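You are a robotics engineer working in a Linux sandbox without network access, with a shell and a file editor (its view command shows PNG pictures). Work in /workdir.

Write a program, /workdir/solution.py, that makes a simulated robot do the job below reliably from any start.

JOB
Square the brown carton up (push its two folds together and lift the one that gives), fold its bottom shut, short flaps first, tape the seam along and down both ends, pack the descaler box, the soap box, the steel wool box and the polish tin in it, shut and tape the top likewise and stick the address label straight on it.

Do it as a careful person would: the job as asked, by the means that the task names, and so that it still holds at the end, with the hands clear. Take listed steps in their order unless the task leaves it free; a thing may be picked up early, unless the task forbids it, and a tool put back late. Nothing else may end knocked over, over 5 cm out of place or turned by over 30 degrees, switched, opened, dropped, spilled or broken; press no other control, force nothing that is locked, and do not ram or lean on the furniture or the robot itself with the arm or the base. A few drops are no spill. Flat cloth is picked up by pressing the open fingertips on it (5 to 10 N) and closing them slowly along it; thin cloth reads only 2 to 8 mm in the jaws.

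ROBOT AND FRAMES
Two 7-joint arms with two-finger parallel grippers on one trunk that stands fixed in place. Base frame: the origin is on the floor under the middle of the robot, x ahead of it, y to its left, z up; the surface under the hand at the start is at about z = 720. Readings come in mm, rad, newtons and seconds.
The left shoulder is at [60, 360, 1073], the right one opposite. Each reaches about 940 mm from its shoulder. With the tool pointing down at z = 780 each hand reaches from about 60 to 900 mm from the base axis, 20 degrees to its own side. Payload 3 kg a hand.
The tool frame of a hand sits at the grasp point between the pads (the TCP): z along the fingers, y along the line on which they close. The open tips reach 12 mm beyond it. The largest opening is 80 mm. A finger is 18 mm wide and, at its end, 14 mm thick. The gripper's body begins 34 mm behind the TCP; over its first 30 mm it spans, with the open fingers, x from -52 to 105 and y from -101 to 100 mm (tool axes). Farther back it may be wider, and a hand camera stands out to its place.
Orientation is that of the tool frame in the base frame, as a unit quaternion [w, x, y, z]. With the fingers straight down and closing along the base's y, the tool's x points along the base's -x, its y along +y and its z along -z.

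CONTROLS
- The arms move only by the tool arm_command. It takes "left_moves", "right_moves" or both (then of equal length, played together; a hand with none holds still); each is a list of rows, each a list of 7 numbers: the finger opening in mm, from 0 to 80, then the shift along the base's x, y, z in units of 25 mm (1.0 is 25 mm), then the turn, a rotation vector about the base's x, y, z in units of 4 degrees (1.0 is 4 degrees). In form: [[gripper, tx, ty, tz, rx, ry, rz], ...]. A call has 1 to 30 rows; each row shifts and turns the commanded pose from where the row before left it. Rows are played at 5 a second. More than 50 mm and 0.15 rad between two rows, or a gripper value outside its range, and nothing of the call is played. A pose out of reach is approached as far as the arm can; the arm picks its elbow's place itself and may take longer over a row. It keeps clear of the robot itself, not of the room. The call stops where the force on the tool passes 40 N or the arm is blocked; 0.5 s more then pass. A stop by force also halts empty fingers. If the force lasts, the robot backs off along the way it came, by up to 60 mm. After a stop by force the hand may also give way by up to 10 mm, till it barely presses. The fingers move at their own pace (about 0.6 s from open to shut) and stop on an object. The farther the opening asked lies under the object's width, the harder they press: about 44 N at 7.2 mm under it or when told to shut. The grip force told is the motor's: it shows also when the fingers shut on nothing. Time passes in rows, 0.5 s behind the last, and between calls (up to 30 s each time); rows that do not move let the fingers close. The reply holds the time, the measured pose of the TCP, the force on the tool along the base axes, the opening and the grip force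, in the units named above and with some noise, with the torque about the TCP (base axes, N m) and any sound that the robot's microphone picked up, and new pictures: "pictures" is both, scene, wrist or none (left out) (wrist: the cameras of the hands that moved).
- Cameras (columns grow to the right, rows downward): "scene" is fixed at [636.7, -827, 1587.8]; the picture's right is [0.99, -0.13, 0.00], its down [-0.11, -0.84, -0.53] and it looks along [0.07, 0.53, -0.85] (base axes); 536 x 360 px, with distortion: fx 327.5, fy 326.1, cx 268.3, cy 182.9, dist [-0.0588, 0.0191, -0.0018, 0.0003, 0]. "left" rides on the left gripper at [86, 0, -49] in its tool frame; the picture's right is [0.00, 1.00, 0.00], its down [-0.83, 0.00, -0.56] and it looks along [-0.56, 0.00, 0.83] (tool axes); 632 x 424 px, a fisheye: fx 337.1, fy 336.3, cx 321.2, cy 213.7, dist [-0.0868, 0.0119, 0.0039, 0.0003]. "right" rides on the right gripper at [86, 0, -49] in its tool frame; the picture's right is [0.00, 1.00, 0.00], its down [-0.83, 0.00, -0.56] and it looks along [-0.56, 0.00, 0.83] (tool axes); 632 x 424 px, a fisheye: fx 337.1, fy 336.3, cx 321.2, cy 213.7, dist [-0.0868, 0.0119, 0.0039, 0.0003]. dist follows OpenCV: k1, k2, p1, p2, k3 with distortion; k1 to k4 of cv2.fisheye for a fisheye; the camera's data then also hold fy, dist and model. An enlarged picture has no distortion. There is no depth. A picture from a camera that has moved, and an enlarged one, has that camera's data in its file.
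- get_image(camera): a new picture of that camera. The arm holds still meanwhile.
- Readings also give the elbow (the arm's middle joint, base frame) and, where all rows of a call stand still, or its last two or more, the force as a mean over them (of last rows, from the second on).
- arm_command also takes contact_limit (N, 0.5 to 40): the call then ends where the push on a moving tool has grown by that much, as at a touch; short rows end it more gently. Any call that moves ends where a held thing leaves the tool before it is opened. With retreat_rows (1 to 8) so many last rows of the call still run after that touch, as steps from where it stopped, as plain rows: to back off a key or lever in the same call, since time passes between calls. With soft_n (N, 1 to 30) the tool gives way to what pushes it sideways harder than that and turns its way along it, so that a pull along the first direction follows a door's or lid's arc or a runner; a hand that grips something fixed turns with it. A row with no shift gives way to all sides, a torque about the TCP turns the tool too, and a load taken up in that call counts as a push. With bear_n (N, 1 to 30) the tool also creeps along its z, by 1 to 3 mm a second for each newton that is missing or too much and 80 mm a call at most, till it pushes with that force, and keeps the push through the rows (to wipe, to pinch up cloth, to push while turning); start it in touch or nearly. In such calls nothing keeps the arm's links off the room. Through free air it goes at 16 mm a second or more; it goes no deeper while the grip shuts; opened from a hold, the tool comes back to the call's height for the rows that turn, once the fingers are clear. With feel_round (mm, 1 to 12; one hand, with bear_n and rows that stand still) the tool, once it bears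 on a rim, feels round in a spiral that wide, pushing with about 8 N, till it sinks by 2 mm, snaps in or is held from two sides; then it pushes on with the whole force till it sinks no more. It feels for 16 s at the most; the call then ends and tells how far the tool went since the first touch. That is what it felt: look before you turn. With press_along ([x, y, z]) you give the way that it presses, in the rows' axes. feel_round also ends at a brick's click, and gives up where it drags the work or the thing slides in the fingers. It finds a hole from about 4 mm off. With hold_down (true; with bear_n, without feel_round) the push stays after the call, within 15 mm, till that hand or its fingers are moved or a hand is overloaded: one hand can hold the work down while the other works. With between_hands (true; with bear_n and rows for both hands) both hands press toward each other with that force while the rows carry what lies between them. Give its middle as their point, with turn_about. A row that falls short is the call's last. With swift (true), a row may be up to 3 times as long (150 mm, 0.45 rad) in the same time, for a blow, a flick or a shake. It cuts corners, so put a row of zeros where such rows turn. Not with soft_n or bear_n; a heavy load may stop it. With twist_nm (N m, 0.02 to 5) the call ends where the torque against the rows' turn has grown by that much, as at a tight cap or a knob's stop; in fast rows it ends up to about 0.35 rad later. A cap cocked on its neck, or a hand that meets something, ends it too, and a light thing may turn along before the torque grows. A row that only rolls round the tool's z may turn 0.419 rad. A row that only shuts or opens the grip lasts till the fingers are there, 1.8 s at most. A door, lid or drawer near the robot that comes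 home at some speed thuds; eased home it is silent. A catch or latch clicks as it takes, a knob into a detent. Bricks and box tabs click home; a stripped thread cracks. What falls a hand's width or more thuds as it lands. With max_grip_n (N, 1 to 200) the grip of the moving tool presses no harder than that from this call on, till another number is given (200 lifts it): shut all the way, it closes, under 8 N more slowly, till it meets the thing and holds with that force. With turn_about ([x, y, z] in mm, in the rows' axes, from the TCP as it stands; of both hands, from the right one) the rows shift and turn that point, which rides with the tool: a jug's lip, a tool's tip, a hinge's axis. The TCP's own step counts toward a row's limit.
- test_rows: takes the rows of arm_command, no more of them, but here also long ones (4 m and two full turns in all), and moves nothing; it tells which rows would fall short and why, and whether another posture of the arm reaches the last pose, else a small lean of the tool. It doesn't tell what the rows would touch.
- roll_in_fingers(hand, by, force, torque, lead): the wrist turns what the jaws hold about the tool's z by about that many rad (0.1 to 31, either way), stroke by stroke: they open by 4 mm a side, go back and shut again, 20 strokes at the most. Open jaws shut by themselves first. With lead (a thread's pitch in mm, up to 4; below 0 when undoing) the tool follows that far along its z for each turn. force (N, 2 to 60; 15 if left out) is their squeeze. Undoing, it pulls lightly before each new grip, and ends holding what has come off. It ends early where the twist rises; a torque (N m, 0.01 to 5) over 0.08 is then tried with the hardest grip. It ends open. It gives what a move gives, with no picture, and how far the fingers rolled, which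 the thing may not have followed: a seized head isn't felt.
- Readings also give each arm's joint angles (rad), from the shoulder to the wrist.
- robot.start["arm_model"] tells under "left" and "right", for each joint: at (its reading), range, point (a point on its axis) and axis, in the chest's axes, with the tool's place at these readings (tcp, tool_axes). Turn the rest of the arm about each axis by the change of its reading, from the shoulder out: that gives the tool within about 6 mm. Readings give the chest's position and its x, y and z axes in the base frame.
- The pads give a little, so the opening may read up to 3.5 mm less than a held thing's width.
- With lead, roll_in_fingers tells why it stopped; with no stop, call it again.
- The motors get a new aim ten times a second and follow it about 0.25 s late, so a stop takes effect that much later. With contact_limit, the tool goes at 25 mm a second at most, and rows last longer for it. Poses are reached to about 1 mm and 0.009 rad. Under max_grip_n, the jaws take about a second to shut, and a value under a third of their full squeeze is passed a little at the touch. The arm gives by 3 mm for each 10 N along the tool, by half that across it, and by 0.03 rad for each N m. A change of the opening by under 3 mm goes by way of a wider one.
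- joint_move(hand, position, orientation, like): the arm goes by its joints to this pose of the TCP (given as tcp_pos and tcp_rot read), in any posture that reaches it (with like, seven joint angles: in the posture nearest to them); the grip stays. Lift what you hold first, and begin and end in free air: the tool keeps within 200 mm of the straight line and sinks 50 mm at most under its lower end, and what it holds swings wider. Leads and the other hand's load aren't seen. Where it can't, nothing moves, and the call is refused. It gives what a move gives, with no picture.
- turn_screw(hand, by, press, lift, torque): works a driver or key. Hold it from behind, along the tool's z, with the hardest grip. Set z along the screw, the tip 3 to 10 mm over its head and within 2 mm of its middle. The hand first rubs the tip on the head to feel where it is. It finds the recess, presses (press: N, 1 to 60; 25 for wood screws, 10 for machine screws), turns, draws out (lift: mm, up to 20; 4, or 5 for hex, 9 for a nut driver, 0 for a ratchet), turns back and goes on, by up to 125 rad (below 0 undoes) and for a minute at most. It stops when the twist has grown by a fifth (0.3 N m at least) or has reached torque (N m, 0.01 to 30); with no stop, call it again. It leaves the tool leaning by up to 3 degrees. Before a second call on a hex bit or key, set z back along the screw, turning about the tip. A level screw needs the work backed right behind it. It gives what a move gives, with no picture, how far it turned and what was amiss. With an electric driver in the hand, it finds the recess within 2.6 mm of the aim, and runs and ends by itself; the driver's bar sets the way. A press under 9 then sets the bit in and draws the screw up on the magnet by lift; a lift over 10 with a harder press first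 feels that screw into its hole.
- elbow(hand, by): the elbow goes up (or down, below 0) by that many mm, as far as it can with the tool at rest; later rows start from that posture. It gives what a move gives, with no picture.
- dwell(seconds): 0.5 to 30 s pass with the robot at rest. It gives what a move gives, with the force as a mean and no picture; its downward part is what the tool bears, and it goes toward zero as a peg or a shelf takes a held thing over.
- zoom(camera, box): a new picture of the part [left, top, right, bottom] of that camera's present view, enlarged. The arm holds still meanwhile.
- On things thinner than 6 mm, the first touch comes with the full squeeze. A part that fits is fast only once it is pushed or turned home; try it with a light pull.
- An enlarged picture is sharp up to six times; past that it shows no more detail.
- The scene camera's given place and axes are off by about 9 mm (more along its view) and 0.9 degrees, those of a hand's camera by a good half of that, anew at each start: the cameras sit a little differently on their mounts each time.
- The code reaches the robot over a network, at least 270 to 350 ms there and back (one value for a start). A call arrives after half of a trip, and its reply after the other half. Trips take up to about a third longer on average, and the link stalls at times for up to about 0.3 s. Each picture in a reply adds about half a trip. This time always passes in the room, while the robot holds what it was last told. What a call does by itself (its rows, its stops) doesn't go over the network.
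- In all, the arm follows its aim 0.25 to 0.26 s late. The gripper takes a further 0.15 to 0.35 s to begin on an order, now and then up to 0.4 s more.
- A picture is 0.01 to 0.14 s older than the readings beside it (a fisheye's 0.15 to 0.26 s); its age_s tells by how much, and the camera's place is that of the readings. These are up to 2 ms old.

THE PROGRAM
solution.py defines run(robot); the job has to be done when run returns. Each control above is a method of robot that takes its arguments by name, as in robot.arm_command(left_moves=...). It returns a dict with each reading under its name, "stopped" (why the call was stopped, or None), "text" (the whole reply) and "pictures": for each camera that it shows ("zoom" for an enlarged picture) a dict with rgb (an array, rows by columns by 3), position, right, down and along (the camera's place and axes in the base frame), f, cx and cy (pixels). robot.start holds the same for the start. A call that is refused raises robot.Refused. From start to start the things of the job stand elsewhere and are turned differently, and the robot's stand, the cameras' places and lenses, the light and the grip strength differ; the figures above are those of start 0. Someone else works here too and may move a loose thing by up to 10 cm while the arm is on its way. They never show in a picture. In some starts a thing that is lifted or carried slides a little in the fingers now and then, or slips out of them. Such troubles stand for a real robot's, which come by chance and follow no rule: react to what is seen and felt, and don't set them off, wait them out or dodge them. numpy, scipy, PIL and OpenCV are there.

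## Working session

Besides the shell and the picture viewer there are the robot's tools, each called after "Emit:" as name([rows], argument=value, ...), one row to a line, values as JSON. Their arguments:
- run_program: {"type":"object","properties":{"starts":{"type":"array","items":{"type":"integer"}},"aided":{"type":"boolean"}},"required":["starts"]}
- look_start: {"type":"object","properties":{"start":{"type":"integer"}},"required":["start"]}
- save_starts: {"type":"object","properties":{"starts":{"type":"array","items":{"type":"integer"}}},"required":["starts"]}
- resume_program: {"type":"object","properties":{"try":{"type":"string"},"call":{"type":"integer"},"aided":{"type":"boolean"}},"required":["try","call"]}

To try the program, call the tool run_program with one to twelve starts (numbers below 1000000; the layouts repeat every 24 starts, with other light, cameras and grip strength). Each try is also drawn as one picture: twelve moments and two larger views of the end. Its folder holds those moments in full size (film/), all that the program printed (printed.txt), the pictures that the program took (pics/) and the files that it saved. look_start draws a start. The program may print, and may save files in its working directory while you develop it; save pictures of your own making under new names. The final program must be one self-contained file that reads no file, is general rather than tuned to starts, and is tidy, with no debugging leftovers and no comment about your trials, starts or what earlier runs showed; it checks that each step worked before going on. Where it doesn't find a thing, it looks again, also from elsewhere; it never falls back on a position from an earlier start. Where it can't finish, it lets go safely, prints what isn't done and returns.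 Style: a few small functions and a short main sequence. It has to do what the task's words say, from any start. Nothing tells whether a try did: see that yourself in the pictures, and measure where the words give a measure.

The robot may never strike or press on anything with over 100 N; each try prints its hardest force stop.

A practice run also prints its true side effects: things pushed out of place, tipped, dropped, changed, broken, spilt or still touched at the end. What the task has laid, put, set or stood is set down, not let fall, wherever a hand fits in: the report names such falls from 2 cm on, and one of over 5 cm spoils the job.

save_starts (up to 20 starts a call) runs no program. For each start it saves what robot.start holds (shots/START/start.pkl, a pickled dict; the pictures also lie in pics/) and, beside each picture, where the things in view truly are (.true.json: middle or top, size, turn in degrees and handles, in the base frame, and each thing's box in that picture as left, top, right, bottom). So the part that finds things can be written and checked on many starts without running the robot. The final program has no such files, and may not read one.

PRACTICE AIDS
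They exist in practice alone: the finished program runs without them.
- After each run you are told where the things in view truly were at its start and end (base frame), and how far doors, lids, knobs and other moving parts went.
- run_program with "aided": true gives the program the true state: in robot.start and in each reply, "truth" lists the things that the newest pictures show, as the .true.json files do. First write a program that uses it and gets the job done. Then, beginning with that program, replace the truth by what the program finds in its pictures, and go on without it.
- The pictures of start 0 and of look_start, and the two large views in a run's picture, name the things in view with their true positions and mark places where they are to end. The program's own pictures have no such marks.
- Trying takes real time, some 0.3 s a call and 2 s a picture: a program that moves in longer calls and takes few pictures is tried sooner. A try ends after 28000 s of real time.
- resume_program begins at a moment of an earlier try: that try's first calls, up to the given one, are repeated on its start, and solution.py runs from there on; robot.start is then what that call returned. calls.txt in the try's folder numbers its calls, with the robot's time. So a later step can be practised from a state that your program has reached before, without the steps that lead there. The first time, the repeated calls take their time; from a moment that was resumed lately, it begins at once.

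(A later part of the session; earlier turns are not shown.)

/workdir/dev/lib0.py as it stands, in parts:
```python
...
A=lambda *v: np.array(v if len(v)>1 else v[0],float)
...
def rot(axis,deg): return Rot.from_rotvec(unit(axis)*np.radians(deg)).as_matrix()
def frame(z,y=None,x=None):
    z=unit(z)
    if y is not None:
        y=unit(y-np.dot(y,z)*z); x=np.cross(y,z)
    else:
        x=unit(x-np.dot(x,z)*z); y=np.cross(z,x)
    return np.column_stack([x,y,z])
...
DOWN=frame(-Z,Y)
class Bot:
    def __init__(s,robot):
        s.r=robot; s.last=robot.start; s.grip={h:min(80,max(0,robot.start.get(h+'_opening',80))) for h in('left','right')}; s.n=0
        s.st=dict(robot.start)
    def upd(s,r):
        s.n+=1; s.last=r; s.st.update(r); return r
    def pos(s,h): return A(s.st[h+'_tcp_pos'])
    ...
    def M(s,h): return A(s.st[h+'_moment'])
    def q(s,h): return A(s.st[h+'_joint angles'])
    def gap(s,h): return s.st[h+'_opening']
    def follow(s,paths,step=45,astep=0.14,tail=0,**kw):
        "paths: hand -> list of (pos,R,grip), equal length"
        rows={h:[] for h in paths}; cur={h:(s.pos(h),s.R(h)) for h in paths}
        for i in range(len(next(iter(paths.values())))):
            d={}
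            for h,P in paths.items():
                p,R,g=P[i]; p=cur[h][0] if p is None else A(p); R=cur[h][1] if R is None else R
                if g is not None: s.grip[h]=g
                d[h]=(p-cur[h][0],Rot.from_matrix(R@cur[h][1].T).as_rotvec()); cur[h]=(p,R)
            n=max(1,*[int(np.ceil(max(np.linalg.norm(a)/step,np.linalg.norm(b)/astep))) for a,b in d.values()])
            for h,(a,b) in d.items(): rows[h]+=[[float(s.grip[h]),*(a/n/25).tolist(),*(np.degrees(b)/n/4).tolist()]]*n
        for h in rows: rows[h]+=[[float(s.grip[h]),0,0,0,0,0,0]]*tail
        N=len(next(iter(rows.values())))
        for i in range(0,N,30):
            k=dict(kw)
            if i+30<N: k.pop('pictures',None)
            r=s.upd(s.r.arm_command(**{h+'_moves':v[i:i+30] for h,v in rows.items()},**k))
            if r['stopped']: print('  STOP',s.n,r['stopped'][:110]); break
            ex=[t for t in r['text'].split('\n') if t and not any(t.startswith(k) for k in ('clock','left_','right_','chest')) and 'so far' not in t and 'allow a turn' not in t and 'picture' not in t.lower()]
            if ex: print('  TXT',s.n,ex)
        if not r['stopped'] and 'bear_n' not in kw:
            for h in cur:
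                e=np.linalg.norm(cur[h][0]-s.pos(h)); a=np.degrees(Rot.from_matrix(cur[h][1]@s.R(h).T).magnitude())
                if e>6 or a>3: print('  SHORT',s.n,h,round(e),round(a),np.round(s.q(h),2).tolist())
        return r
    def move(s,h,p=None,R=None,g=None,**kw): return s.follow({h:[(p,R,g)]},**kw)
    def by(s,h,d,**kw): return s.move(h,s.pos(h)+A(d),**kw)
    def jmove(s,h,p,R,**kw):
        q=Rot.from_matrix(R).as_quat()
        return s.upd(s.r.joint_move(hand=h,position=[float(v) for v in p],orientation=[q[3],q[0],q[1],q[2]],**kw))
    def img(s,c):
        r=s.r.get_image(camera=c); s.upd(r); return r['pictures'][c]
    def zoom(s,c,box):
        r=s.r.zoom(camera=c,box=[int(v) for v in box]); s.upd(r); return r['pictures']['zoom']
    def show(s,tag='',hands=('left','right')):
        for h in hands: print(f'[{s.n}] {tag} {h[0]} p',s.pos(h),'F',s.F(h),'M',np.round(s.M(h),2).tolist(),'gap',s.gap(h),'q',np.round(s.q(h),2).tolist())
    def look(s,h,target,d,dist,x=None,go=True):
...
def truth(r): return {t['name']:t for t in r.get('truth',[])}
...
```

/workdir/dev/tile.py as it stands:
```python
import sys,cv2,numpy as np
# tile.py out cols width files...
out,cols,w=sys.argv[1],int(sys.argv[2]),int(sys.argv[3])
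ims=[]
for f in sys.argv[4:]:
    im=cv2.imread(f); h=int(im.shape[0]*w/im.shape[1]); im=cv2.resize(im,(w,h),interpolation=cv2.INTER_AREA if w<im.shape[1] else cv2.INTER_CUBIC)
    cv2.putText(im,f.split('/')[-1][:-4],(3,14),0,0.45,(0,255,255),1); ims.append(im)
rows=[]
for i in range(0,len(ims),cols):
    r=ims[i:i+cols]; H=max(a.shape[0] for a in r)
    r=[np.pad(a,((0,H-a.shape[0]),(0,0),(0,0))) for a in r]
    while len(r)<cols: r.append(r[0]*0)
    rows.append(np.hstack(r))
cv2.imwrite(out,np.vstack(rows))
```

```bash
cd /workdir; cut -c1-110 runs/020_start21/printed.txt | head -24; python3 dev/tile.py view/a.png 3 400 runs/020_start21/pics/*_zoom.png runs/020_start21/pics/*_scene.png; ls runs/020_start21/pics/*png
```

```text
[1] psi 45 r p [ 646.5 -419.7  925.8] F [ 0.6  0.7 -4.7] M [0.0, 0.28, -0.04] gap 22.1 q [-0.58, 0.81, 0.15, 1
  STOP 2 stopped in row 1 (right hand): the force on the tool changed by as much as was asked; the commanded p
[2] touch r p [ 646.8 -418.5  904.4] F [-0.1  0.6 -2.4] M [-0.01, 0.06, 0.06] gap 22.1 q [-0.58, 0.85, 0.15, 1
[3] bear r p [ 647.8 -419.1  898.4] F [-0.7 -0.7  8.8] M [-0.01, -1.18, -0.02] gap 21.9 q [-0.58, 0.87, 0.15, 
[5] pull r p [ 617.2 -419.3  894.5] F [-0.7  0.4  9.3] M [0.01, -1.32, -0.02] gap 22.1 q [-0.6, 0.82, 0.14, 1.
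[6] pull r p [ 587.  -419.1  891.6] F [-1.6 -0.5  9.8] M [-0.05, -1.33, 0.0] gap 22.9 q [-0.62, 0.76, 0.13, 1.
  SHORT 7 right 5 3 [-0.62, 0.71, 0.13, 1.84, 1.09, 1.79, -0.22]
[7] lift r p [ 588.3 -419.7  911.8] F [ 0.3  0.6 -4. ] M [-0.02, 0.3, -0.01] gap 21.7 q [-0.62, 0.71, 0.13, 1.
[9] psi 70 r p [ 725.3 -420.2  951.3] F [-0.5  1.5 -3.7] M [0.0, 0.2, -0.02] gap 21.7 q [-0.53, 0.97, 0.16, 1.
  STOP 10 stopped in row 1 (right hand): the force on the tool changed by as much as was asked; the commanded 
[10] touch r p [ 725.4 -419.4  938.4] F [-0.9  0.3 -4.5] M [-0.03, 0.21, 0.01] gap 21.7 q [-0.52, 0.99, 0.16, 
[11] bear r p [ 726.4 -418.7  937.8] F [-2.   0.1 11.8] M [-0.07, -0.12, -0.03] gap 21.7 q [-0.52, 1.0, 0.16, 
[13] pull r p [ 696.9 -418.8  937.2] F [ 0.8  0.3 12.6] M [0.03, -0.61, 0.01] gap 21.7 q [-0.55, 0.91, 0.16, 1
[14] pull r p [ 667.  -418.4  937.2] F [0.3 0.  9. ] M [0.03, -0.65, -0.02] gap 21.7 q [-0.56, 0.83, 0.15, 1.5
  SHORT 15 right 7 2 [-0.57, 0.78, 0.15, 1.59, 1.16, 1.82, 0.39]
[15] lift r p [ 664.2 -419.7  956. ] F [ 0.4  0.8 -4.3] M [-0.03, 0.17, 0.0] gap 21.7 q [-0.57, 0.78, 0.15, 1.
  TXT 17 ['right hand out of reach, approached as far as the arm can: row 4 (row 4: the arm is stretched; shor
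[17] psi 95 r p [ 804.6 -419.9  950.7] F [ 0.2  0.4 -3.9] M [-0.01, 0.04, 0.04] gap 21.7 q [-0.44, 1.44, 0.21,
  TXT 18 ['right hand out of reach, approached as far as the arm can: row 1 (row 1: the arm is stretched; shor
  SHORT 18 right 28 1 [-0.44, 1.5, 0.29, 0.39, 1.17, 1.88, 1.31]
[18] touch r p [ 804.1 -420.5  946.7] F [ 0.5  0.  -3.4] M [-0.02, 0.07, 0.01] gap 21.7 q [-0.44, 1.5, 0.29, 0
  TXT 19 ['right hand out of reach, approached as far as the arm can: row 1 (row 1: the arm is stretched; shor
[19] bear r p [ 803.8 -420.9  942.8] F [ 0.6  0.1 -4. ] M [-0.01, 0.07, -0.02] gap 21.7 q [-0.45, 1.48, 0.28, 
  TXT 21 ['right hand out of reach, approached as far as the arm can: row 1 (row 1: the arm is stretched; shor
runs/020_start21/pics/019_zoom.png
runs/020_start21/pics/025_zoom.png
runs/020_start21/pics/030_zoom.png
runs/020_start21/pics/035_zoom.png
runs/020_start21/pics/040_zoom.png
runs/020_start21/pics/045_zoom.png
runs/020_start21/pics/049_zoom.png
runs/020_start21/pics/054_zoom.png
runs/020_start21/pics/055_scene.png
```

View /workdir/view/a.png

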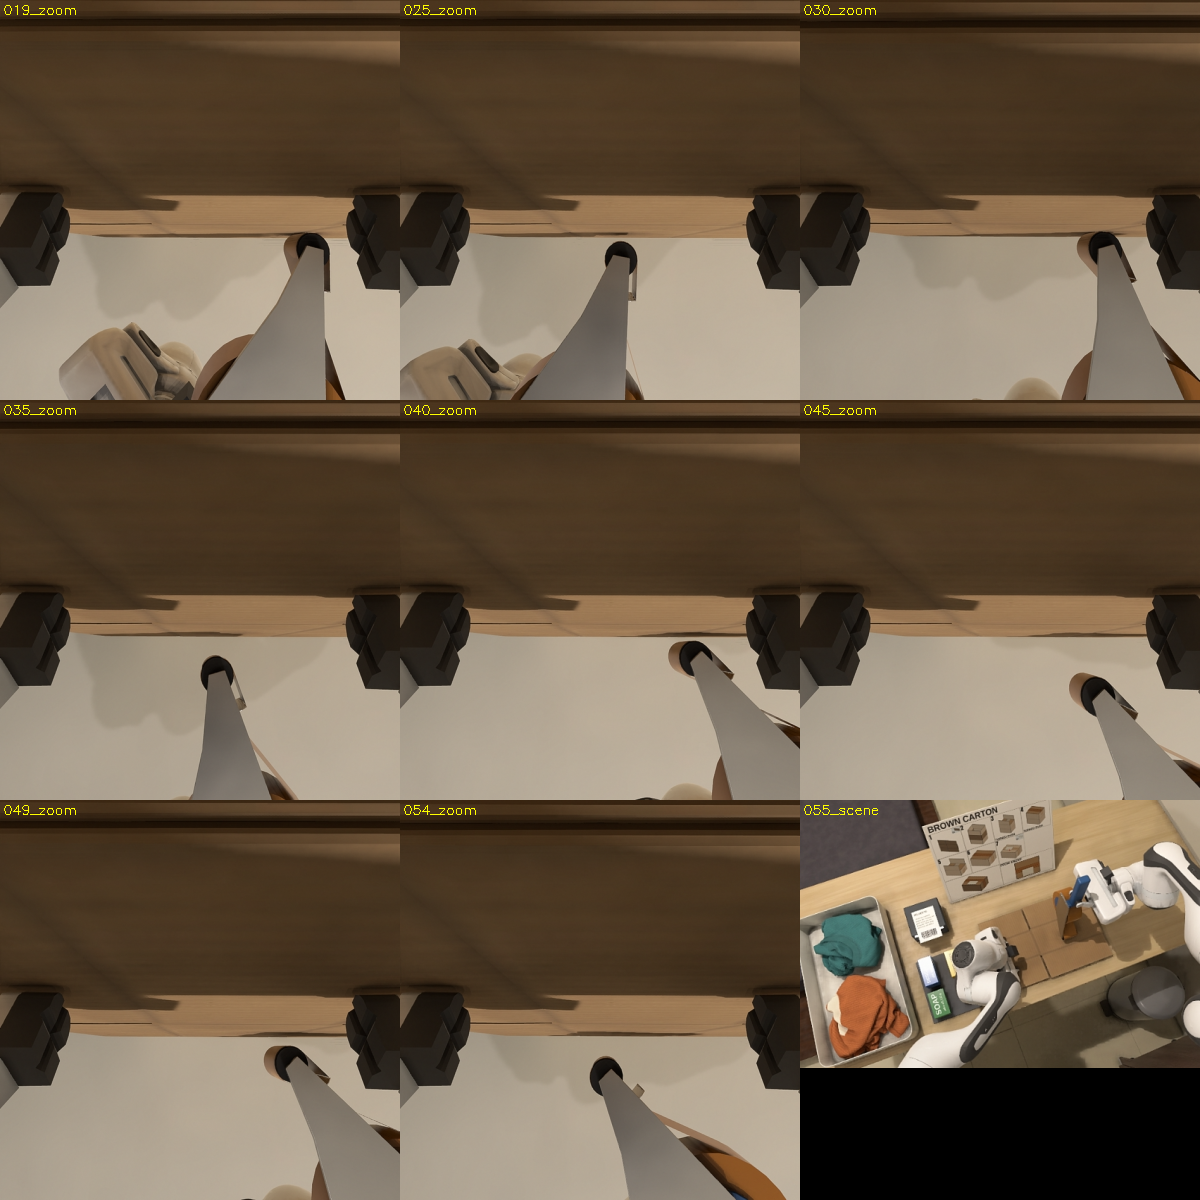

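```bash
cd /workdir; cat > dev/e1.py <<'E'
def run(robot):
    b=Bot(robot); h='right'; l='left'; b.grip[h]=0
    grip=A(-52,-17,0)
    def pose(P,psi):
        Rw=rot(Y,psi)@rot(X,90); return A(P)+Rw@(grip-A(141.5,-50.5,0)),Rw@DOWN
    def snap(): b.zoom(l,(120,200,470,420))
    def sh(t): print(t,b.pos(h),b.F(h),np.round(b.M(h),2).tolist(),b.gap(h),b.last['text'].count('sound'))
    for psi,x,d,F in ((25,700,-1,7),(45,660,1,10),(112,660,-1,14),(128,640,-1,10)):
        b.move(h,*pose((x,-380,765),psi)); sh('psi %d'%psi)
        b.move(h,*pose((x,-380,730),psi),contact_limit=4); sh('touch')
        b.move(h,bear_n=F,press_along=[0,0,-1],tail=10); sh('bear'); snap()
        b.by(h,(40*d,0,0),step=10,bear_n=F,press_along=[0,0,-1],tail=3); sh('pull')
        b.by(h,(0,0,25),tail=3); sh('lift'); snap()
        if abs(b.F(h)[0])>2.5: return
    b.move(h,*pose((600,-380,780),50)); b.move(h,*pose((480,-380,780),50)); b.move(h,*pose((480,-380,700),52)); sh('edge')
    b.by(h,(40,0,0),contact_limit=5,tail=3); sh('touch'); b.img('scene'); b.move(h,bear_n=8,press_along=[1,0,0],tail=10); sh('bear')
    b.by(h,(-15,0,-30),step=10,tail=3); sh('away')
    b.img('scene'); print([t for n,t in truth(b.last).items() if 'tape' in n])
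E
cat dev/lib0.py dev/e1.py > solution.py
```

```text
(no output)
```

Emit:
resume_program(try="runs/019_start21", call=10, aided=true)

```text
start 21: the program ran to its end; ended at 86 s after 36 calls; force stops 1, the hardest at 50 N; side effects: parcel left is still touched; parcel left bottom is still touched; parcel gun is still touched; picture: runs/021_start21/film.png
truly, at the start (base frame, mm): brown carton middle [710.0, -250.0, 722.0], turned -90.0 degrees; descaler box middle [735.0, 70.0, 751.0], turned 0.0 degrees; brown carton inside top [665.0, -250.0, 808.0], turned -90.0 degrees; soap box middle [625.0, 70.0, 742.0], turned 0.0 degrees; steel wool box middle [735.0, -22.0, 747.0], turned 0.0 degrees; polish tin middle [625.0, -22.0, 741.0], turned -90.0 degrees; address label middle [884.0, 25.0, 795.0], turned -90.0 degrees; brown carton back bottom flap middle [616.0, -420.0, 732.0], turned to 0.0 degrees (shut 90.0, open 0.0); brown carton back wall middle [710.0, -420.0, 732.0], turned to 178.0 degrees (shut 90.0, open 0.0); grey board middle [680.0, 25.0, 723.0], turned -90.0 degrees; brown carton front bottom flap middle [616.0, -250.0, 722.0], turned to 0.0 degrees (shut 90.0, open 0.0); brown carton left bottom flap middle [620.0, -215.0, 729.0], turned to 0.0 degrees (shut 90.0, open 0.0); brown carton left wall middle [710.0, -215.0, 729.0], turned to 2.0 degrees (shut 90.0, open 0.0); brown carton back top flap middle [804.0, -420.0, 732.0], turned to 0.0 degrees (shut 90.0, open 0.0); orange t-shirt middle [678.0, 315.0, 751.0]; brown carton front top flap middle [804.0, -250.0, 722.0], turned to 0.0 degrees (shut 90.0, open 0.0)
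truly, at the end (base frame, mm): brown carton middle [715.0, -254.0, 722.0], turned -89.0 degrees; descaler box middle [735.0, 70.0, 751.0], turned 0.0 degrees; brown carton inside top [670.0, -255.0, 808.0], turned -89.0 degrees; soap box middle [625.0, 70.0, 742.0], turned 0.0 degrees; steel wool box middle [735.0, -22.0, 747.0], turned 0.0 degrees; address label middle [884.0, 25.0, 795.0], turned -90.0 degrees; brown carton left wall middle [714.0, -219.0, 729.0], turned to 2.0 degrees (shut 90.0, open 0.0); brown carton left bottom flap middle [624.0, -221.0, 728.0], turned to 0.3 degrees (shut 90.0, open 0.0); blue tape gun middle [457.0, -378.0, 836.0], turned 0.0 degrees; brown carton front bottom flap middle [621.0, -256.0, 722.0], turned to 0.0 degrees (shut 90.0, open 0.0); brown carton left top flap middle [804.0, -218.0, 729.0], turned to 0.0 degrees (shut 90.0, open 0.0); brown carton front top flap middle [808.0, -253.0, 722.0], turned to 0.0 degrees (shut 90.0, open 0.0); brown carton back wall middle [718.0, -424.0, 732.0], turned to 178.0 degrees (shut 90.0, open 0.0); grey board middle [680.0, 25.0, 723.0], turned -90.0 degrees; brown carton back bottom flap middle [624.0, -426.0, 731.0], turned to 0.4 degrees (shut 90.0, open 0.0); brown carton back top flap middle [812.0, -422.0, 732.0], turned to 0.0 degrees (shut 90.0, open 0.0)
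truly, parts that move: brown carton back bottom flap turns from 90 (shut) to 0 (open) degrees: 0 at the start, 0 to 0.5 on the way, 0.4 at the end; brown carton back wall turns from 90 (shut) to 0 (open) degrees: 178 at the start, 178 to 178 on the way, 178 at the end; brown carton front bottom flap turns from 90 (shut) to 0 (open) degrees: 0 at the start, 0 to 0.1 on the way, 0 at the end; brown carton left bottom flap turns from 90 (shut) to 0 (open) degrees: 0 at the start, 0 to 0.3 on the way, 0.3 at the end; brown carton left wall turns from 90 (shut) to 0 (open) degrees: 2 at the start, 2 to 2 on the way, 2 at the end; brown carton back top flap turns from 90 (shut) to 0 (open) degrees: 0 at the start, 0 to 0 on the way, 0 at the end; brown carton front top flap turns from 90 (shut) to 0 (open) degrees: 0 at the start, 0 to 0 on the way, 0 at the end; brown carton left top flap turns from 90 (shut) to 0 (open) degrees: 0 at the start, 0 to 0 on the way, 0 at the end
ch as was asked; the commanded pose now l
touch [ 538.5 -379.4  853.3] [-0.3 -0.4 -2.3] [-0.02, 0.07, 0.04] 22.1 0
bear [ 538.4 -379.2  851. ] [-0.9  0.3  2.7] [-0.07, -0.72, 0.0] 22.1 0
pull [ 498.  -379.3  850.8] [-0.5 -0.5  2.7] [-0.05, -0.72, -0.03] 22.1 0
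lift [ 500.  -378.9  875.2] [ 0.5  0.  -4.5] [-0.01, 0.32, -0.01] 22.1 0
psi 45 [ 545.7 -379.9  924.2] [-0.4 -0.3 -4.5] [-0.02, 0.29, 0.02] 22.1 0
  STOP 9 stopped in row 1 (right hand): the force on the tool changed by as much as was asked; the commanded pose now l
touch [ 546.8 -379.4  905.1] [-0.9  0.5 -3.5] [-0.03, 0.16, 0.02] 22.1 0
bear [ 547.1 -379.3  901.9] [-1.2 -0.2  7.5] [0.0, -0.8, -0.05] 22.1 0
pull [ 586.7 -379.4  901.8] [-1.  -0.6  4.8] [0.02, -0.8, -0.05] 22.1 0
lift [ 585.5 -380.2  925.4] [ 0.2  0.2 -3.4] [-0.03, 0.27, -0.04] 22.1 0
psi 112 [ 765.1 -380.3  930.5] [ 0.1  0.4 -3.7] [0.0, -0.08, -0.01] 22.1 0
  STOP 16 stopped in row 1 (right hand): the force on the tool changed by as much as was asked; the commanded pose now l
touch [ 765.2 -380.4  912.4] [ 0.  -1.  -3.6] [0.02, -0.02, 0.0] 22.1 0
bear [ 766.5 -380.3  906.3] [ 1.7 -0.7  9.5] [0.06, 1.18, 0.01] 22.1 0
pull [ 725.8 -380.6  903.7] [0.1 0.8 8.6] [0.03, 1.25, -0.01] 22.3 0
lift [ 725.6 -380.7  923.7] [ 0.3 -0.4 -4.4] [-0.01, -0.04, 0.04] 21.8 0
psi 128 [ 783.3 -380.2  896.6] [ 0.6 -0.5 -4.3] [-0.04, -0.1, 0.0] 21.8 0
  STOP 23 stopped in row 1 (right hand): the force on the tool changed by as much as was asked; the commanded pose now l
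touch [ 784.5 -379.9  874.9] [ 0.9  0.3 -1.1] [-0.03, 0.16, -0.02] 21.8 0
bear [ 785.3 -379.6  871.7] [-1.6  0.5  5.8] [-0.16, 0.91, -0.03] 21.8 0
pull [ 745.  -379.5  871.8] [-0.1 -0.4  6. ] [-0.07, 0.7, -0.09] 21.8 0
lift [ 744.2 -380.8  894.1] [ 0.1  0.4 -4.2] [-0.04, -0.13, -0.03] 21.8 0
edge [ 387.6 -380.4  872.7] [-0.1 -0.1 -5.5] [-0.02, 0.23, 0.01] 21.9 0
  STOP 32 stopped in row 1 (right hand): the force on the tool changed by as much as was asked; the commanded pose now l
touch [ 418.8 -380.4  874. ] [-1.1  0.3 -3.3] [0.03, 0.41, 0.01] 21.9 0
bear [ 422.6 -380.1  873.8] [-6.6  0.9 -3.9] [-0.04, 1.27, -0.04] 22.0 0
  STOP 35 stopped in row 4 (right hand): the force on the tool passed its limit at 50 N (the readings are from after the
away [ 410.7 -380.7  865.1] [-5.   1.   4.2] [-0.12, 0.14, 0.09] 21.9 0
[{'name': 'blue tape gun', 'centre': [457.0, -378.0, 836.0], 'size': [307.0, 125.0, 58.0], 'yaw': 0.0, 'tilt': 90, 'foot_top_z': [678.0, 994.0], 'handles': [[384.0, -378.0, 897.0]]}]
```

```bash
cd /workdir; ls runs/021_start21/film; python3 dev/tile.py view/a.png 4 400 runs/021_start21/pics/*_zoom.png runs/021_start21/pics/*_scene.png
```

```text
00_21s.png
01_28s.png
02_34s.png
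03_45s.png
04_51s.png
05_56s.png
06_62s.png
07_67s.png
08_75s.png
09_80s.png
10_86s.png
11_86s.png
```

View /workdir/view/a.png

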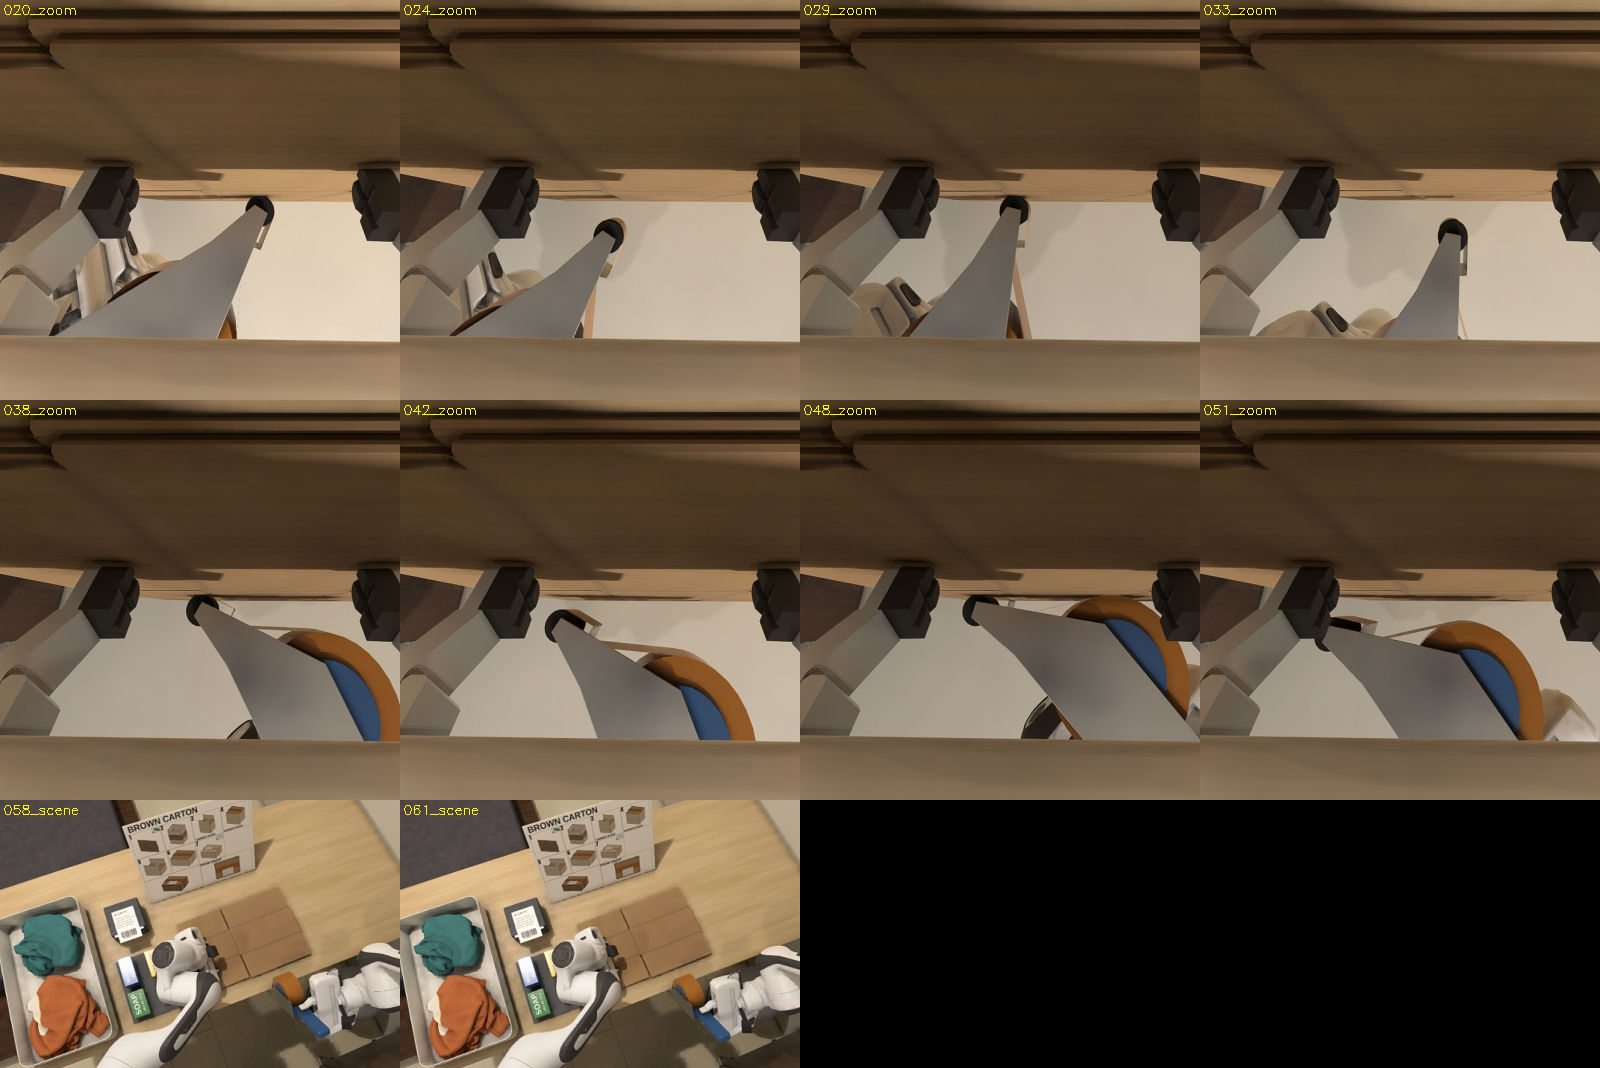

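```bash
cd /workdir
ls runs/016_start21 runs/015_start21; cut -c1-170 runs/015_start21/printed.txt | head -60
```

```text
runs/015_start21:
calls.txt
film
film.png
pics
printed.txt
solution.py

runs/016_start21:
calls.txt
film
film.png
pics
printed.txt
solution.py
clock: 107.0
left_tcp_pos: [419.9, -200.0, 800.2]
left_tcp_rot: [0.533, 0.534, 0.463, 0.466]
left_contact_force: [-0.1, 0.3, 0.0]
left_moment: [0.03, 0.04, 0.02]
left_opening: 0.0
left_finger_force: 35.0
left_joint angles: [1.433, 0.918, -0.187, 1.827, -1.885, 1.295, 1.237]
left_elbow: [115.2, 63.6, 1199.5]
right_tcp_pos: [590.4, -543.8, 790.0]
right_tcp_rot: [0.002, 0.707, 0.707, 0.001]
right_contact_force: [0.5, -0.6, -0.4]
right_moment: [-0.01, 0.02, 0.01]
right_opening: 0.0
right_finger_force: 34.3
right_joint angles: [-0.021, 0.55, -0.288, 2.152, 0.328, 0.476, 1.009]
right_elbow: [292.3, -388.9, 1301.6]
chest position: [-0.2, 0.1, 1073.1]
chest axes: [[1.0, 0.0, 0.0], [0.0, 1.0, 0.0], [0.0, 0.0, 1.0]]
  SHORT 3 left 101 0 [1.42, 1.0, -0.17, 1.71, -1.87, 1.29, 1.21]
clock: 108.5
left_tcp_pos: [422.5, -224.0, 782.6]
left_tcp_rot: [0.534, 0.532, 0.465, 0.463]
left_contact_force: [-0.5, 0.0, 0.4]
left_moment: [0.03, -0.02, 0.01]
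left_opening: 12.8
left_finger_force: 0.0
left_joint angles: [1.419, 1.004, -0.169, 1.707, -1.869, 1.288, 1.208]
left_elbow: [120.7, 57.2, 1172.6]
left hand out of reach, approached as far as the arm can: row 1 (row 1: the arm would meet the robot's body; short by 16.0 mm and 0.0 rad)
right_tcp_pos: [590.6, -543.5, 790.0]
right_tcp_rot: [0.002, 0.707, 0.707, 0.001]
right_contact_force: [0.0, -0.2, 0.1]
right_moment: [-0.02, 0.01, -0.02]
right_opening: 0.0
right_finger_force: 34.6
right_joint angles: [-0.021, 0.55, -0.288, 2.152, 0.328, 0.476, 1.011]
right_elbow: [292.3, -388.9, 1301.6]
left joints allow a turn about the tool's z of: [4.887, -0.873]
chest position: [-0.1, 0.1, 1073.1]
chest axes: [[1.0, 0.0, 0.0], [0.0, 1.0, 0.0], [0.0, 0.0, 1.0]]
  SHORT 5 left 100 0 [1.42, 1.0, -0.17, 1.71, -1.87, 1.29, 1.21]
clock: 111.5
left_tcp_pos: [422.2, -224.1, 782.2]
left_tcp_rot: [0.534, 0.532, 0.465, 0.463]
left_contact_force: [-0.5, 0.1, -0.1]
left_moment: [-0.03, -0.02, -0.01]
left_opening: 12.8
left_finger_force: 0.0
left_joint angles: [1.419, 1.004, -0.169, 1.707, -1.869, 1.29, 1.208]
left_elbow: [119.6, 51.5, 1174.5]
left hand out of reach, approached as far as the arm can: row 1 (row 1: the arm would meet the robot's body; short by 33.0 mm and 0.0 rad)
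right_tcp_pos: [596.7, -598.3, 952.0]
right_tcp_rot: [0.002, 0.707, 0.707, 0.001]
right_contact_force: [-0.1, -0.6, -0.2]
right_moment: [-0.01, 0.01, 0.01]
right_opening: 0.0
right_finger_force: 34.3
right_joint angles: [-0.005, 0.281, -0.428, 2.056, 0.157, 0.833, 1.045]
right_elbow: [219.0, -393.9, 1356.5]
```

```bash
cd /workdir; sed -i "s/and 'allow a turn' not in t/and 'allow a turn' not in t/" dev/lib0.py; for r in 011 012 013 014; do echo "== $r"; sed -n '/^def run/,$p' runs/${r}_start21/solution.py | cut -c1-200; done | tail -52; echo; cut -c1-130 runs/013_start21/printed.txt | grep -v '^\(clock\|left_\|right_\|chest\)' | head -40
```

```text
    b.img(l); b.img(h)
    for a in (52,44,36,28,20):
        b.move(h,P(a),step=5,tail=5,pictures='scene'); print(a,b.pos(l),b.F(l),b.pos(h),b.F(h),ang(b))
    b.by(h,(0,-20,0),tail=5,pictures='scene'); print(ang(b))
== 012
def run(robot):
    b=Bot(robot); h='right'; l='left'
    b.follow({h:[((480,-250,1000),frame(Y,x=Z),80)],l:[((480,20,1000),DOWN,40)]})
    b.zoom(h,[120,20,520,420])
    b.move(l,R=rot(Z,-90)@DOWN);  b.zoom(h,[120,20,520,420])
    b.move(l,(480,-40,980),rot(Z,0)@DOWN);  b.zoom(h,[120,20,520,420])
    b.show()
== 013
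def run(robot):
    b=Bot(robot); h='right'; l='left'
    b.by(l,(0,10,100))
    z=rot(Z,-20)@X; R=frame(z,x=np.cross(Z,z))
    b.jmove(l,(420,-200,800),R,like=[1.37,1.11,-0.27,1.76,-2.19,1.2,1.48])
    G=A(472,-230,721.8)
    b.move(l,G-45*z,R,g=20,tail=2,pictures='wrist'); b.move(l,G,R,step=15); b.move(l,g=0,tail=3,pictures='both'); b.show('pinch',[l]); brief(b.last)
    F=A(595,-361,722)
    def P(a,r=150):
        a=np.radians(a); e=A(0,-np.cos(a),np.sin(a)); n=A(0,-np.sin(a),-np.cos(a))
        return F+r*e+3*n+A(0,-9,12 if a>1.57 else 0)
    b.by(h,(0,-8,-22)); 
    b.move(h,P(22,172)+A(0,0,0),step=10)
    b.follow({h:[(P(a,172-(a-22)*.3),None,0) for a in range(26,91,8)]},tail=5,pictures='scene'); print(90,wall(b),b.F(h),b.F(l),b.M(l))
    for top in (90,110,130,150):
        b.follow({h:[(P(a),None,0) for a in range(90,top+1,10)]},step=15,tail=5,pictures='scene'); print('to',top,wall(b),b.F(h),b.F(l),b.M(l))
        b.follow({h:[(P(a),None,0) for a in range(top,top-71,-10)]},step=15,tail=5,pictures='scene'); print('  back',wall(b),b.F(h),b.F(l),b.M(l))
        if top<150: b.follow({h:[(P(a),None,0) for a in range(top-70,91,10)]},step=15)
    b.upd(robot.dwell(seconds=10)); b.img('scene'); print('later',wall(b))
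== 014
def run(robot):
    b=Bot(robot); h='right'; l='left'
    b.by(l,(0,10,100))
    z=rot(Z,-8)@X; R=frame(z,x=np.cross(Z,z))
    b.jmove(l,(420,-200,800),R,like=[1.37,1.11,-0.27,1.76,-2.19,1.2,1.48])
    G=A(474,-310,721.5)
    b.move(l,G-45*z,R,g=13,tail=3,pictures='both'); print(wall(b)); b.move(l,G,R,step=15); b.move(l,g=0,tail=3,pictures='both'); b.show('pinch',[l]); brief(b.last)
    F=A(595,-361,722)
    def P(a,r=150):
        a=np.radians(a); e=A(0,-np.cos(a),np.sin(a)); n=A(0,-np.sin(a),-np.cos(a))
        return F+r*e+3*n+A(0,-9,12 if a>1.57 else 0)
    b.by(h,(0,-12,0)); b.by(h,(0,0,-45)); b.move(h,P(8,172),step=10); b.move(h,P(14,172),step=10)
    b.move(h,P(22,172)+A(0,0,0),step=10)
    b.follow({h:[(P(a,172-(a-22)*.3),None,0) for a in range(26,91,8)]},tail=5,pictures='scene'); print(90,wall(b),b.F(h),b.F(l),b.M(l))
    for top in (90,110,130,150):
        b.follow({h:[(P(a),None,0) for a in range(90,top+1,10)]},step=15,tail=5,pictures='scene'); print('to',top,wall(b),b.F(h),b.F(l),b.M(l))
        b.follow({h:[(P(a),None,0) for a in range(top,top-71,-10)]},step=15,tail=5,pictures='scene'); print('  back',wall(b),b.F(h),b.F(l),b.M(l))
        if top<150: b.follow({h:[(P(a),None,0) for a in range(top-70,91,10)]},step=15)
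    b.upd(robot.dwell(seconds=10)); b.img('scene'); print('later',wall(b))

[5] pinch l p [ 472.1 -227.1  721.9] F [ 0.  -0.1 -0.6] M [0.01, -0.02, 0.02] gap 0.1 q [1.34, 1.16, -0.22, 1.6, -2.16, 1.18, 1.37
   T: C front B=-0; C left B=0; C right wall=10; C right B=-0; C back wall=170; C back B=-0; C left wall=10; C right T=-0; C back 
90 10.5 [ 0.5 -0.2 -0.6] [ 0.  -0.4 -0.1] [0. 0. 0.]
to 90 10.5 [ 0.2 -0.3  0.9] [0.4 0.3 0.3] [-0.  0.  0.]
  back 10.5 [-0.5  0.8  0.2] [0.2 0.1 0.5] [ 0.  0. -0.]
to 110 10.5 [ 0.9  0.  -0.6] [ 0.   0.1 -0.5] [ 0.  0. -0.]
  back 10.5 [ 0.   0.2 -0.1] [ 0.5 -0.4  0.2] [ 0.  0. -0.]
to 130 10.5 [ 0.2  0.  -0.7] [ 0.4 -1.3 -0.4] [ 0.  0. -0.]
  back 10.5 [0.8 0.5 1.1] [0.1 0.4 0.8] [ 0. -0. -0.]
to 150 10.5 [-0.1  0.3  0.1] [-0.4 -0.2  0.3] [-0. -0.  0.]
  back 10.5 [-0.3  0.2  0.1] [-0.3 -0.8 -0.2] [-0.  0.  0.]
later 10.5
```

```bash
cd /workdir; for r in 010 011; do echo "== $r"; sed -n '/^def run/,$p' runs/${r}_start21/solution.py | cut -c1-200;  cut -c1-130 runs/${r}_start21/printed.txt | grep -v '^\(clock\|left_\|right_\|chest\)' | head -36; done
```

```text
== 010
def run(robot):
    b=Bot(robot); h='right'; l='left'
    for i in range(14):
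        b.by(h,(0,2,0),tail=2,pictures='scene'); print(i,b.pos(l),b.F(l),b.pos(h),b.F(h),[(t['now'],t['centre']) for n,t in truth(b.last).items() if 'left wall' in n])
        if b.F(h)[1]<-33: break
    for i in range(8):
        b.by(h,(0,0,2),tail=2,pictures='scene'); print(i,b.pos(l),b.F(l),b.pos(h),b.F(h),[(t['now'],t['centre']) for n,t in truth(b.last).items() if 'left wall' in n])
0 [ 575.5 -107.6  734.3] [-0.6  8.5  1.7] [ 591.2 -535.   737.3] [  0.3 -10.4   0.8] [(2.0, [595.0, -201.0, 729.0])]
1 [ 575.9 -106.8  734.1] [-0.4  9.9  1.8] [ 591.4 -534.4  737.1] [  0.6 -12.7   0.6] [(2.0, [595.0, -200.0, 729.0])]
2 [ 576.1 -106.3  734. ] [-0.9 11.9  2.5] [ 591.5 -533.4  737.3] [ -0.1 -15.    0.6] [(2.0, [595.0, -200.0, 729.0])]
3 [ 576.4 -105.1  734. ] [-1.9 14.2  3.3] [ 591.4 -532.2  737.3] [ -0.5 -15.6  -1.1] [(2.0, [596.0, -199.0, 729.0])]
4 [ 576.6 -104.5  734.1] [-2.  15.7  3.5] [ 591.3 -531.5  737.4] [  0.5 -18.6  -0.1] [(2.0, [596.0, -198.0, 729.0])]
5 [ 576.9 -103.7  734.1] [-1.7 18.   4.2] [ 590.7 -530.6  737.1] [  0.  -21.2   1.9] [(2.0, [596.0, -197.0, 729.0])]
6 [ 577.2 -102.6  733.9] [-2.5 20.5  4.4] [ 590.5 -529.9  737.2] [  0.8 -22.9   2.4] [(2.0, [596.0, -196.0, 729.0])]
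7 [ 577.4 -102.2  734.1] [-1.5 22.2  6.1] [ 591.2 -529.   737.3] [  1.9 -24.    1.3] [(2.0, [597.0, -196.0, 729.0])]
8 [ 578.  -101.   734.1] [-2.1 24.7  5.9] [ 591.5 -527.9  737.5] [  0.4 -26.9   0.7] [(2.0, [597.0, -194.0, 729.0])]
9 [ 578.2 -100.1  733.9] [-2.4 26.   6.7] [ 591.1 -526.9  737.3] [  0.7 -29.6   0.3] [(2.0, [597.0, -193.0, 729.0])]
10 [578.2 -99.2 733.9] [-1.9 27.7  6.4] [ 591.  -526.4  737.2] [  0.8 -31.    0.1] [(2.0, [597.0, -193.0, 729.0])]
11 [578.7 -97.9 733.8] [-2.1 30.   8.9] [ 590.6 -524.8  737.5] [  1.1 -33.6   0.1] [(2.1, [597.0, -191.0, 729.0])]
0 [578.8 -97.6 733.8] [-1.9 31.7  7.9] [ 590.  -524.6  739.8] [  0.9 -33.6   0.8] [(2.8, [597.0, -191.0, 730.0])]
1 [578.8 -97.5 733.8] [-1.8 31.5  8.3] [ 590.7 -524.1  742.2] [  1.1 -32.    0.5] [(3.7, [598.0, -191.0, 731.0])]
2 [578.8 -97.4 733.8] [-2.  30.8  7.5] [ 590.7 -524.   744.2] [  0.4 -31.3   0.9] [(4.3, [598.0, -191.0, 732.0])]
3 [578.8 -97.4 733.7] [-2.4 32.   7.5] [ 590.7 -523.9  745.7] [  1.5 -30.8   0.5] [(4.8, [598.0, -191.0, 733.0])]
4 [578.9 -97.5 733.7] [-2.  31.1  8.9] [ 590.3 -523.7  748.3] [  1.5 -31.    1.5] [(5.7, [598.0, -190.0, 734.0])]
5 [578.9 -97.5 733.7] [-1.8 31.4  8.9] [ 590.1 -523.5  749.9] [  1.9 -29.7   2.3] [(6.3, [598.0, -190.0, 735.0])]
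6 [578.9 -97.5 733.7] [-2.7 30.6  7.7] [ 590.  -523.6  751.9] [  0.4 -29.6   1.6] [(7.0, [598.0, -190.0, 736.0])]
7 [578.9 -97.6 733.7] [-1.9 29.9  7. ] [ 589.8 -523.2  753.7] [  1.8 -30.3   2.4] [(7.5, [598.0, -190.0, 737.0])]
== 011
def run(robot):
    b=Bot(robot); h='right'; l='left'
    P=lambda a:A(591,-535-170*(np.cos(np.radians(a))-1),737.3+170*(np.sin(np.radians(a))-.035))
    b.by(h,(0,-14,6),step=3,tail=2,pictures='scene'); print(b.pos(l),b.F(l),b.pos(h),b.F(h),ang(b))
    for a in (14,20,28,36,44,52,60):
        b.move(h,P(a)+A(0,0 if a>14 else 3,0),step=5,tail=5,pictures='scene'); print(a,b.pos(l),b.F(l),b.pos(h),b.F(h),ang(b))
    b.img(l); b.img(h)
    for a in (52,44,36,28,20):
        b.move(h,P(a),step=5,tail=5,pictures='scene'); print(a,b.pos(l),b.F(l),b.pos(h),b.F(h),ang(b))
    b.by(h,(0,-20,0),tail=5,pictures='scene'); print(ang(b))
[ 577.2 -103.9  734.1] [-0.3 17.   2.5] [ 591.8 -529.3  759.9] [ -0.2 -15.1   1.1] [(9.7, [597.0, -196.0, 740.0])]
14 [ 577. -104.  734.] [-0.3 16.8  2.4] [ 590.  -527.6  771.1] [  0.7 -16.2   1.7] [(13.6, [596.0, -195.0, 745.0])]
20 [ 576.8 -104.8  733.5] [-0.8 15.1  2.9] [ 590.6 -523.1  790.6] [ -0.4 -13.    2.7] [(20.4, [596.0, -193.0, 755.0])]
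28 [ 576.6 -105.2  733.4] [-0.2 13.7  1.4] [ 592.3 -515.   810.2] [  0.6 -11.6   4.3] [(27.9, [596.0, -189.0, 765.0])]
36 [ 576.1 -105.8  733.2] [ 0.4 12.4  1. ] [ 591.3 -501.7  833.3] [ 0.7 -9.3  4.6] [(37.3, [596.0, -182.0, 777.0])]
44 [ 575.3 -107.5  733.2] [ 0.5  7.8 -0.3] [ 591.1 -484.8  847.8] [ 0.6 -6.8  5.1] [(47.2, [595.0, -174.0, 787.0])]
52 [ 576.2 -107.9  735.8] [-1.7  9.9  5. ] [ 590.6 -470.5  863.5] [ 0.1 -7.9  0.5] [(54.2, [595.0, -168.0, 794.0])]
60 [ 578.2 -107.3  740.3] [-1.3 17.  12.2] [ 589.6 -452.1  879.4] [  0.  -10.9   1.3] [(65.0, [597.0, -163.0, 802.0])]
52 [ 577.  -110.5  737.8] [0.7 3.8 6.5] [ 592.1 -468.1  867.7] [-0.6 -8.1  7.1] [(59.1, [597.0, -171.0, 798.0])]
44 [ 574.3 -111.   733.8] [-0.5  1.1  0.1] [ 590.6 -484.8  846.8] [ 0.1 -2.1 -0.8] [(49.1, [595.0, -176.0, 789.0])]
36 [ 574.4 -111.3  733.9] [ 0.5 -0.4  0.2] [ 590.3 -501.6  831. ] [-0.2 -1.2 -0.3] [(40.8, [595.0, -185.0, 781.0])]
28 [ 574.4 -110.8  733.8] [ 0.6  2.6 -0.2] [ 591.3 -515.3  810.7] [-0.8 -2.6  0.5] [(32.2, [595.0, -192.0, 771.0])]
20 [ 574.7 -110.7  734.2] [-0.2  3.4  0.6] [ 591.3 -524.7  790. ] [-0.2 -4.9  1.2] [(24.5, [595.0, -196.0, 761.0])]
[(18.8, [594.0, -201.0, 753.0])]
```

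```bash
cd /workdir; python3 - <<'E'
s=open('dev/lib0.py').read()
s=s.replace("def follow(s,paths,step=45,astep=0.14,tail=0,**kw):","def follow(s,paths,step=45,astep=0.14,tail=0,rel=False,**kw):")
s=s.replace("cur={h:(s.pos(h),s.R(h)) for h in paths}","cur={h:s.aim[h] if rel else (s.pos(h),s.R(h)) for h in paths}")
s=s.replace("        s.st=dict(robot.start)\n","        s.st=dict(robot.start); s.aim={h:(s.pos(h),s.R(h)) for h in('left','right')}\n")
s=s.replace("        if not r['stopped'] and 'bear_n' not in kw:\n","        for h in cur: s.aim[h]=(s.pos(h),s.R(h)) if r['stopped'] or 'bear_n' in kw else cur[h]\n        if not r['stopped'] and 'bear_n' not in kw and not rel:\n")
s=s.replace("print('  STOP',s.n,r['stopped'][:110])","print('  STOP',s.n,'touch' if 'as was asked' in r['stopped'] else r['stopped'][:110])")
s=s.replace("    def by(s,h,d,**kw): return s.move(h,s.pos(h)+A(d),**kw)","    def by(s,h,d,**kw): return s.move(h,s.aim[h][0]+A(d),rel=True,**kw)")
s=s.replace("        return s.upd(s.r.joint_move(hand=h,position=[float(v) for v in p],orientation=[q[3],q[0],q[1],q[2]],**kw))","        r=s.upd(s.r.joint_move(hand=h,position=[float(v) for v in p],orientation=[q[3],q[0],q[1],q[2]],**kw)); s.aim[h]=(A(p),R); return r")
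s=s.replace("print(f'[{s.n}] {tag} {h[0]} p',s.pos(h),'F',s.F(h),'M',np.round(s.M(h),2).tolist(),'gap',s.gap(h),'q',np.round(s.q(h),2).tolist())","print(f'[{s.n}] {tag} {h[0]}',s.pos(h),'F',s.F(h),'M',np.round(s.M(h),2).tolist(),'g',s.gap(h),*(['q',np.round(s.q(h),2).tolist()] if q else []))").replace("def show(s,tag='',hands=('left','right')):","def show(s,tag='',hands=('left','right'),q=False):")
s+='''
L,Rr='left','right'
def C(b,*cams):
    T={}
    for c in cams or ('scene',): b.img(c); T.update(truth(b.last))
    b.last=dict(b.last,truth=list(T.values())); return T
def ang(b,*cams):
    T=C(b,*cams); c=T.get('brown carton'); o={n[13:].replace(' flap','').replace('bottom','B').replace('top','T').replace(' ',''):round(t['now']) for n,t in T.items() if 'now' in t and 'carton' in n and (abs(t['now'])>1 )}
    print('   T',None if c is None else (c['centre'],c['yaw'],c['tilt']),o); return T
'''
open('dev/lib0.py','w').write(s)
E
cat > dev/e1.py <<'E'
def slide(b,c,yaw,c1):
    u=rot(Z,yaw)@X; p=c+u*85; p1=c1-Y*85; R=rot(Z,yaw+90)@DOWN
    b.move(Rr,A(*p[:2],790),R,80); b.move(Rr,A(*p[:2],752))
    b.move(Rr,bear_n=8,tail=6); z=b.pos(Rr)[2]
    b.move(Rr,A(*p1[:2],z),DOWN,step=12,astep=.04,bear_n=8); b.by(Rr,(0,0,60))
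def push_open(b,c):
    R=frame(-Z,x=Y); a=c+Y*(120+9); B=c-Y*(290+9)
    b.follow({L:[(A(a[0],a[1]+10,860),R,0)],Rr:[(A(B[0],B[1]-15,860),R,0)]})
    b.follow({L:[(A(a[0],a[1]+10,745),R,0)],Rr:[(A(B[0],B[1]-15,745),R,0)]})
    for h,up in((L,2),(Rr,4.5)):
        b.by(h,(0,0,-20),contact_limit=4); b.show('table',[h]); b.by(h,(0,0,up))
    b.by(L,(0,-20,0)); b.by(Rr,(0,30,0),contact_limit=10)
    for i in range(5):
        f=-b.F(Rr)[1]; b.show('push')
        if f>33.5: break
        d=min((35-f)/1.15,14)/2
        b.follow({L:[(b.aim[L][0]-Y*d,None,0)],Rr:[(b.aim[Rr][0]+Y*d,None,0)]},rel=True,step=2,tail=3)
    p0=b.aim[Rr][0]
    def P(a,ease): a=np.radians(a); return p0+A(0,170*(1-np.cos(a))-ease,170*(np.sin(a)-.035))
    b.follow({Rr:[(P(a,0),None,0) for a in np.arange(2.5,8,.5)]},rel=True,tail=2); b.show('8'); ang(b)
    b.follow({Rr:[(P(a,np.interp(a,(8,12,40),(0,14,20))),None,0) for a in np.r_[9:14,14:49:2]]},rel=True,tail=3); b.show('48'); ang(b)
    b.upd(b.r.dwell(seconds=8))
    b.follow({Rr:[(P(a,np.interp(a,(20,48),(36,20))),None,0) for a in range(46,15,-3)]},rel=True,tail=3); b.show('back'); 
    b.by(Rr,(0,-12,0)); b.follow({h:[(b.aim[h][0]+A(0,5 if h==L else 0,0),None,0),(A(*b.aim[h][0][:2],930),None,0)] for h in(L,Rr)})
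def run(robot):
    b=Bot(robot); goal=A(610,-250,722)
    for i in range(3):
        t=C(b)['brown carton']; c=A(t['centre']); print(c,t['yaw'])
        if np.linalg.norm(c-goal)<4 and abs(t['yaw']+90)<2: break
        slide(b,c,t['yaw'],goal)
    push_open(b,c); T=ang(b)
    print(T.get('brown carton right bottom flap'),T.get('brown carton right wall'))
E
cat dev/lib0.py dev/e1.py > solution.py
```

```text
(no output)
```

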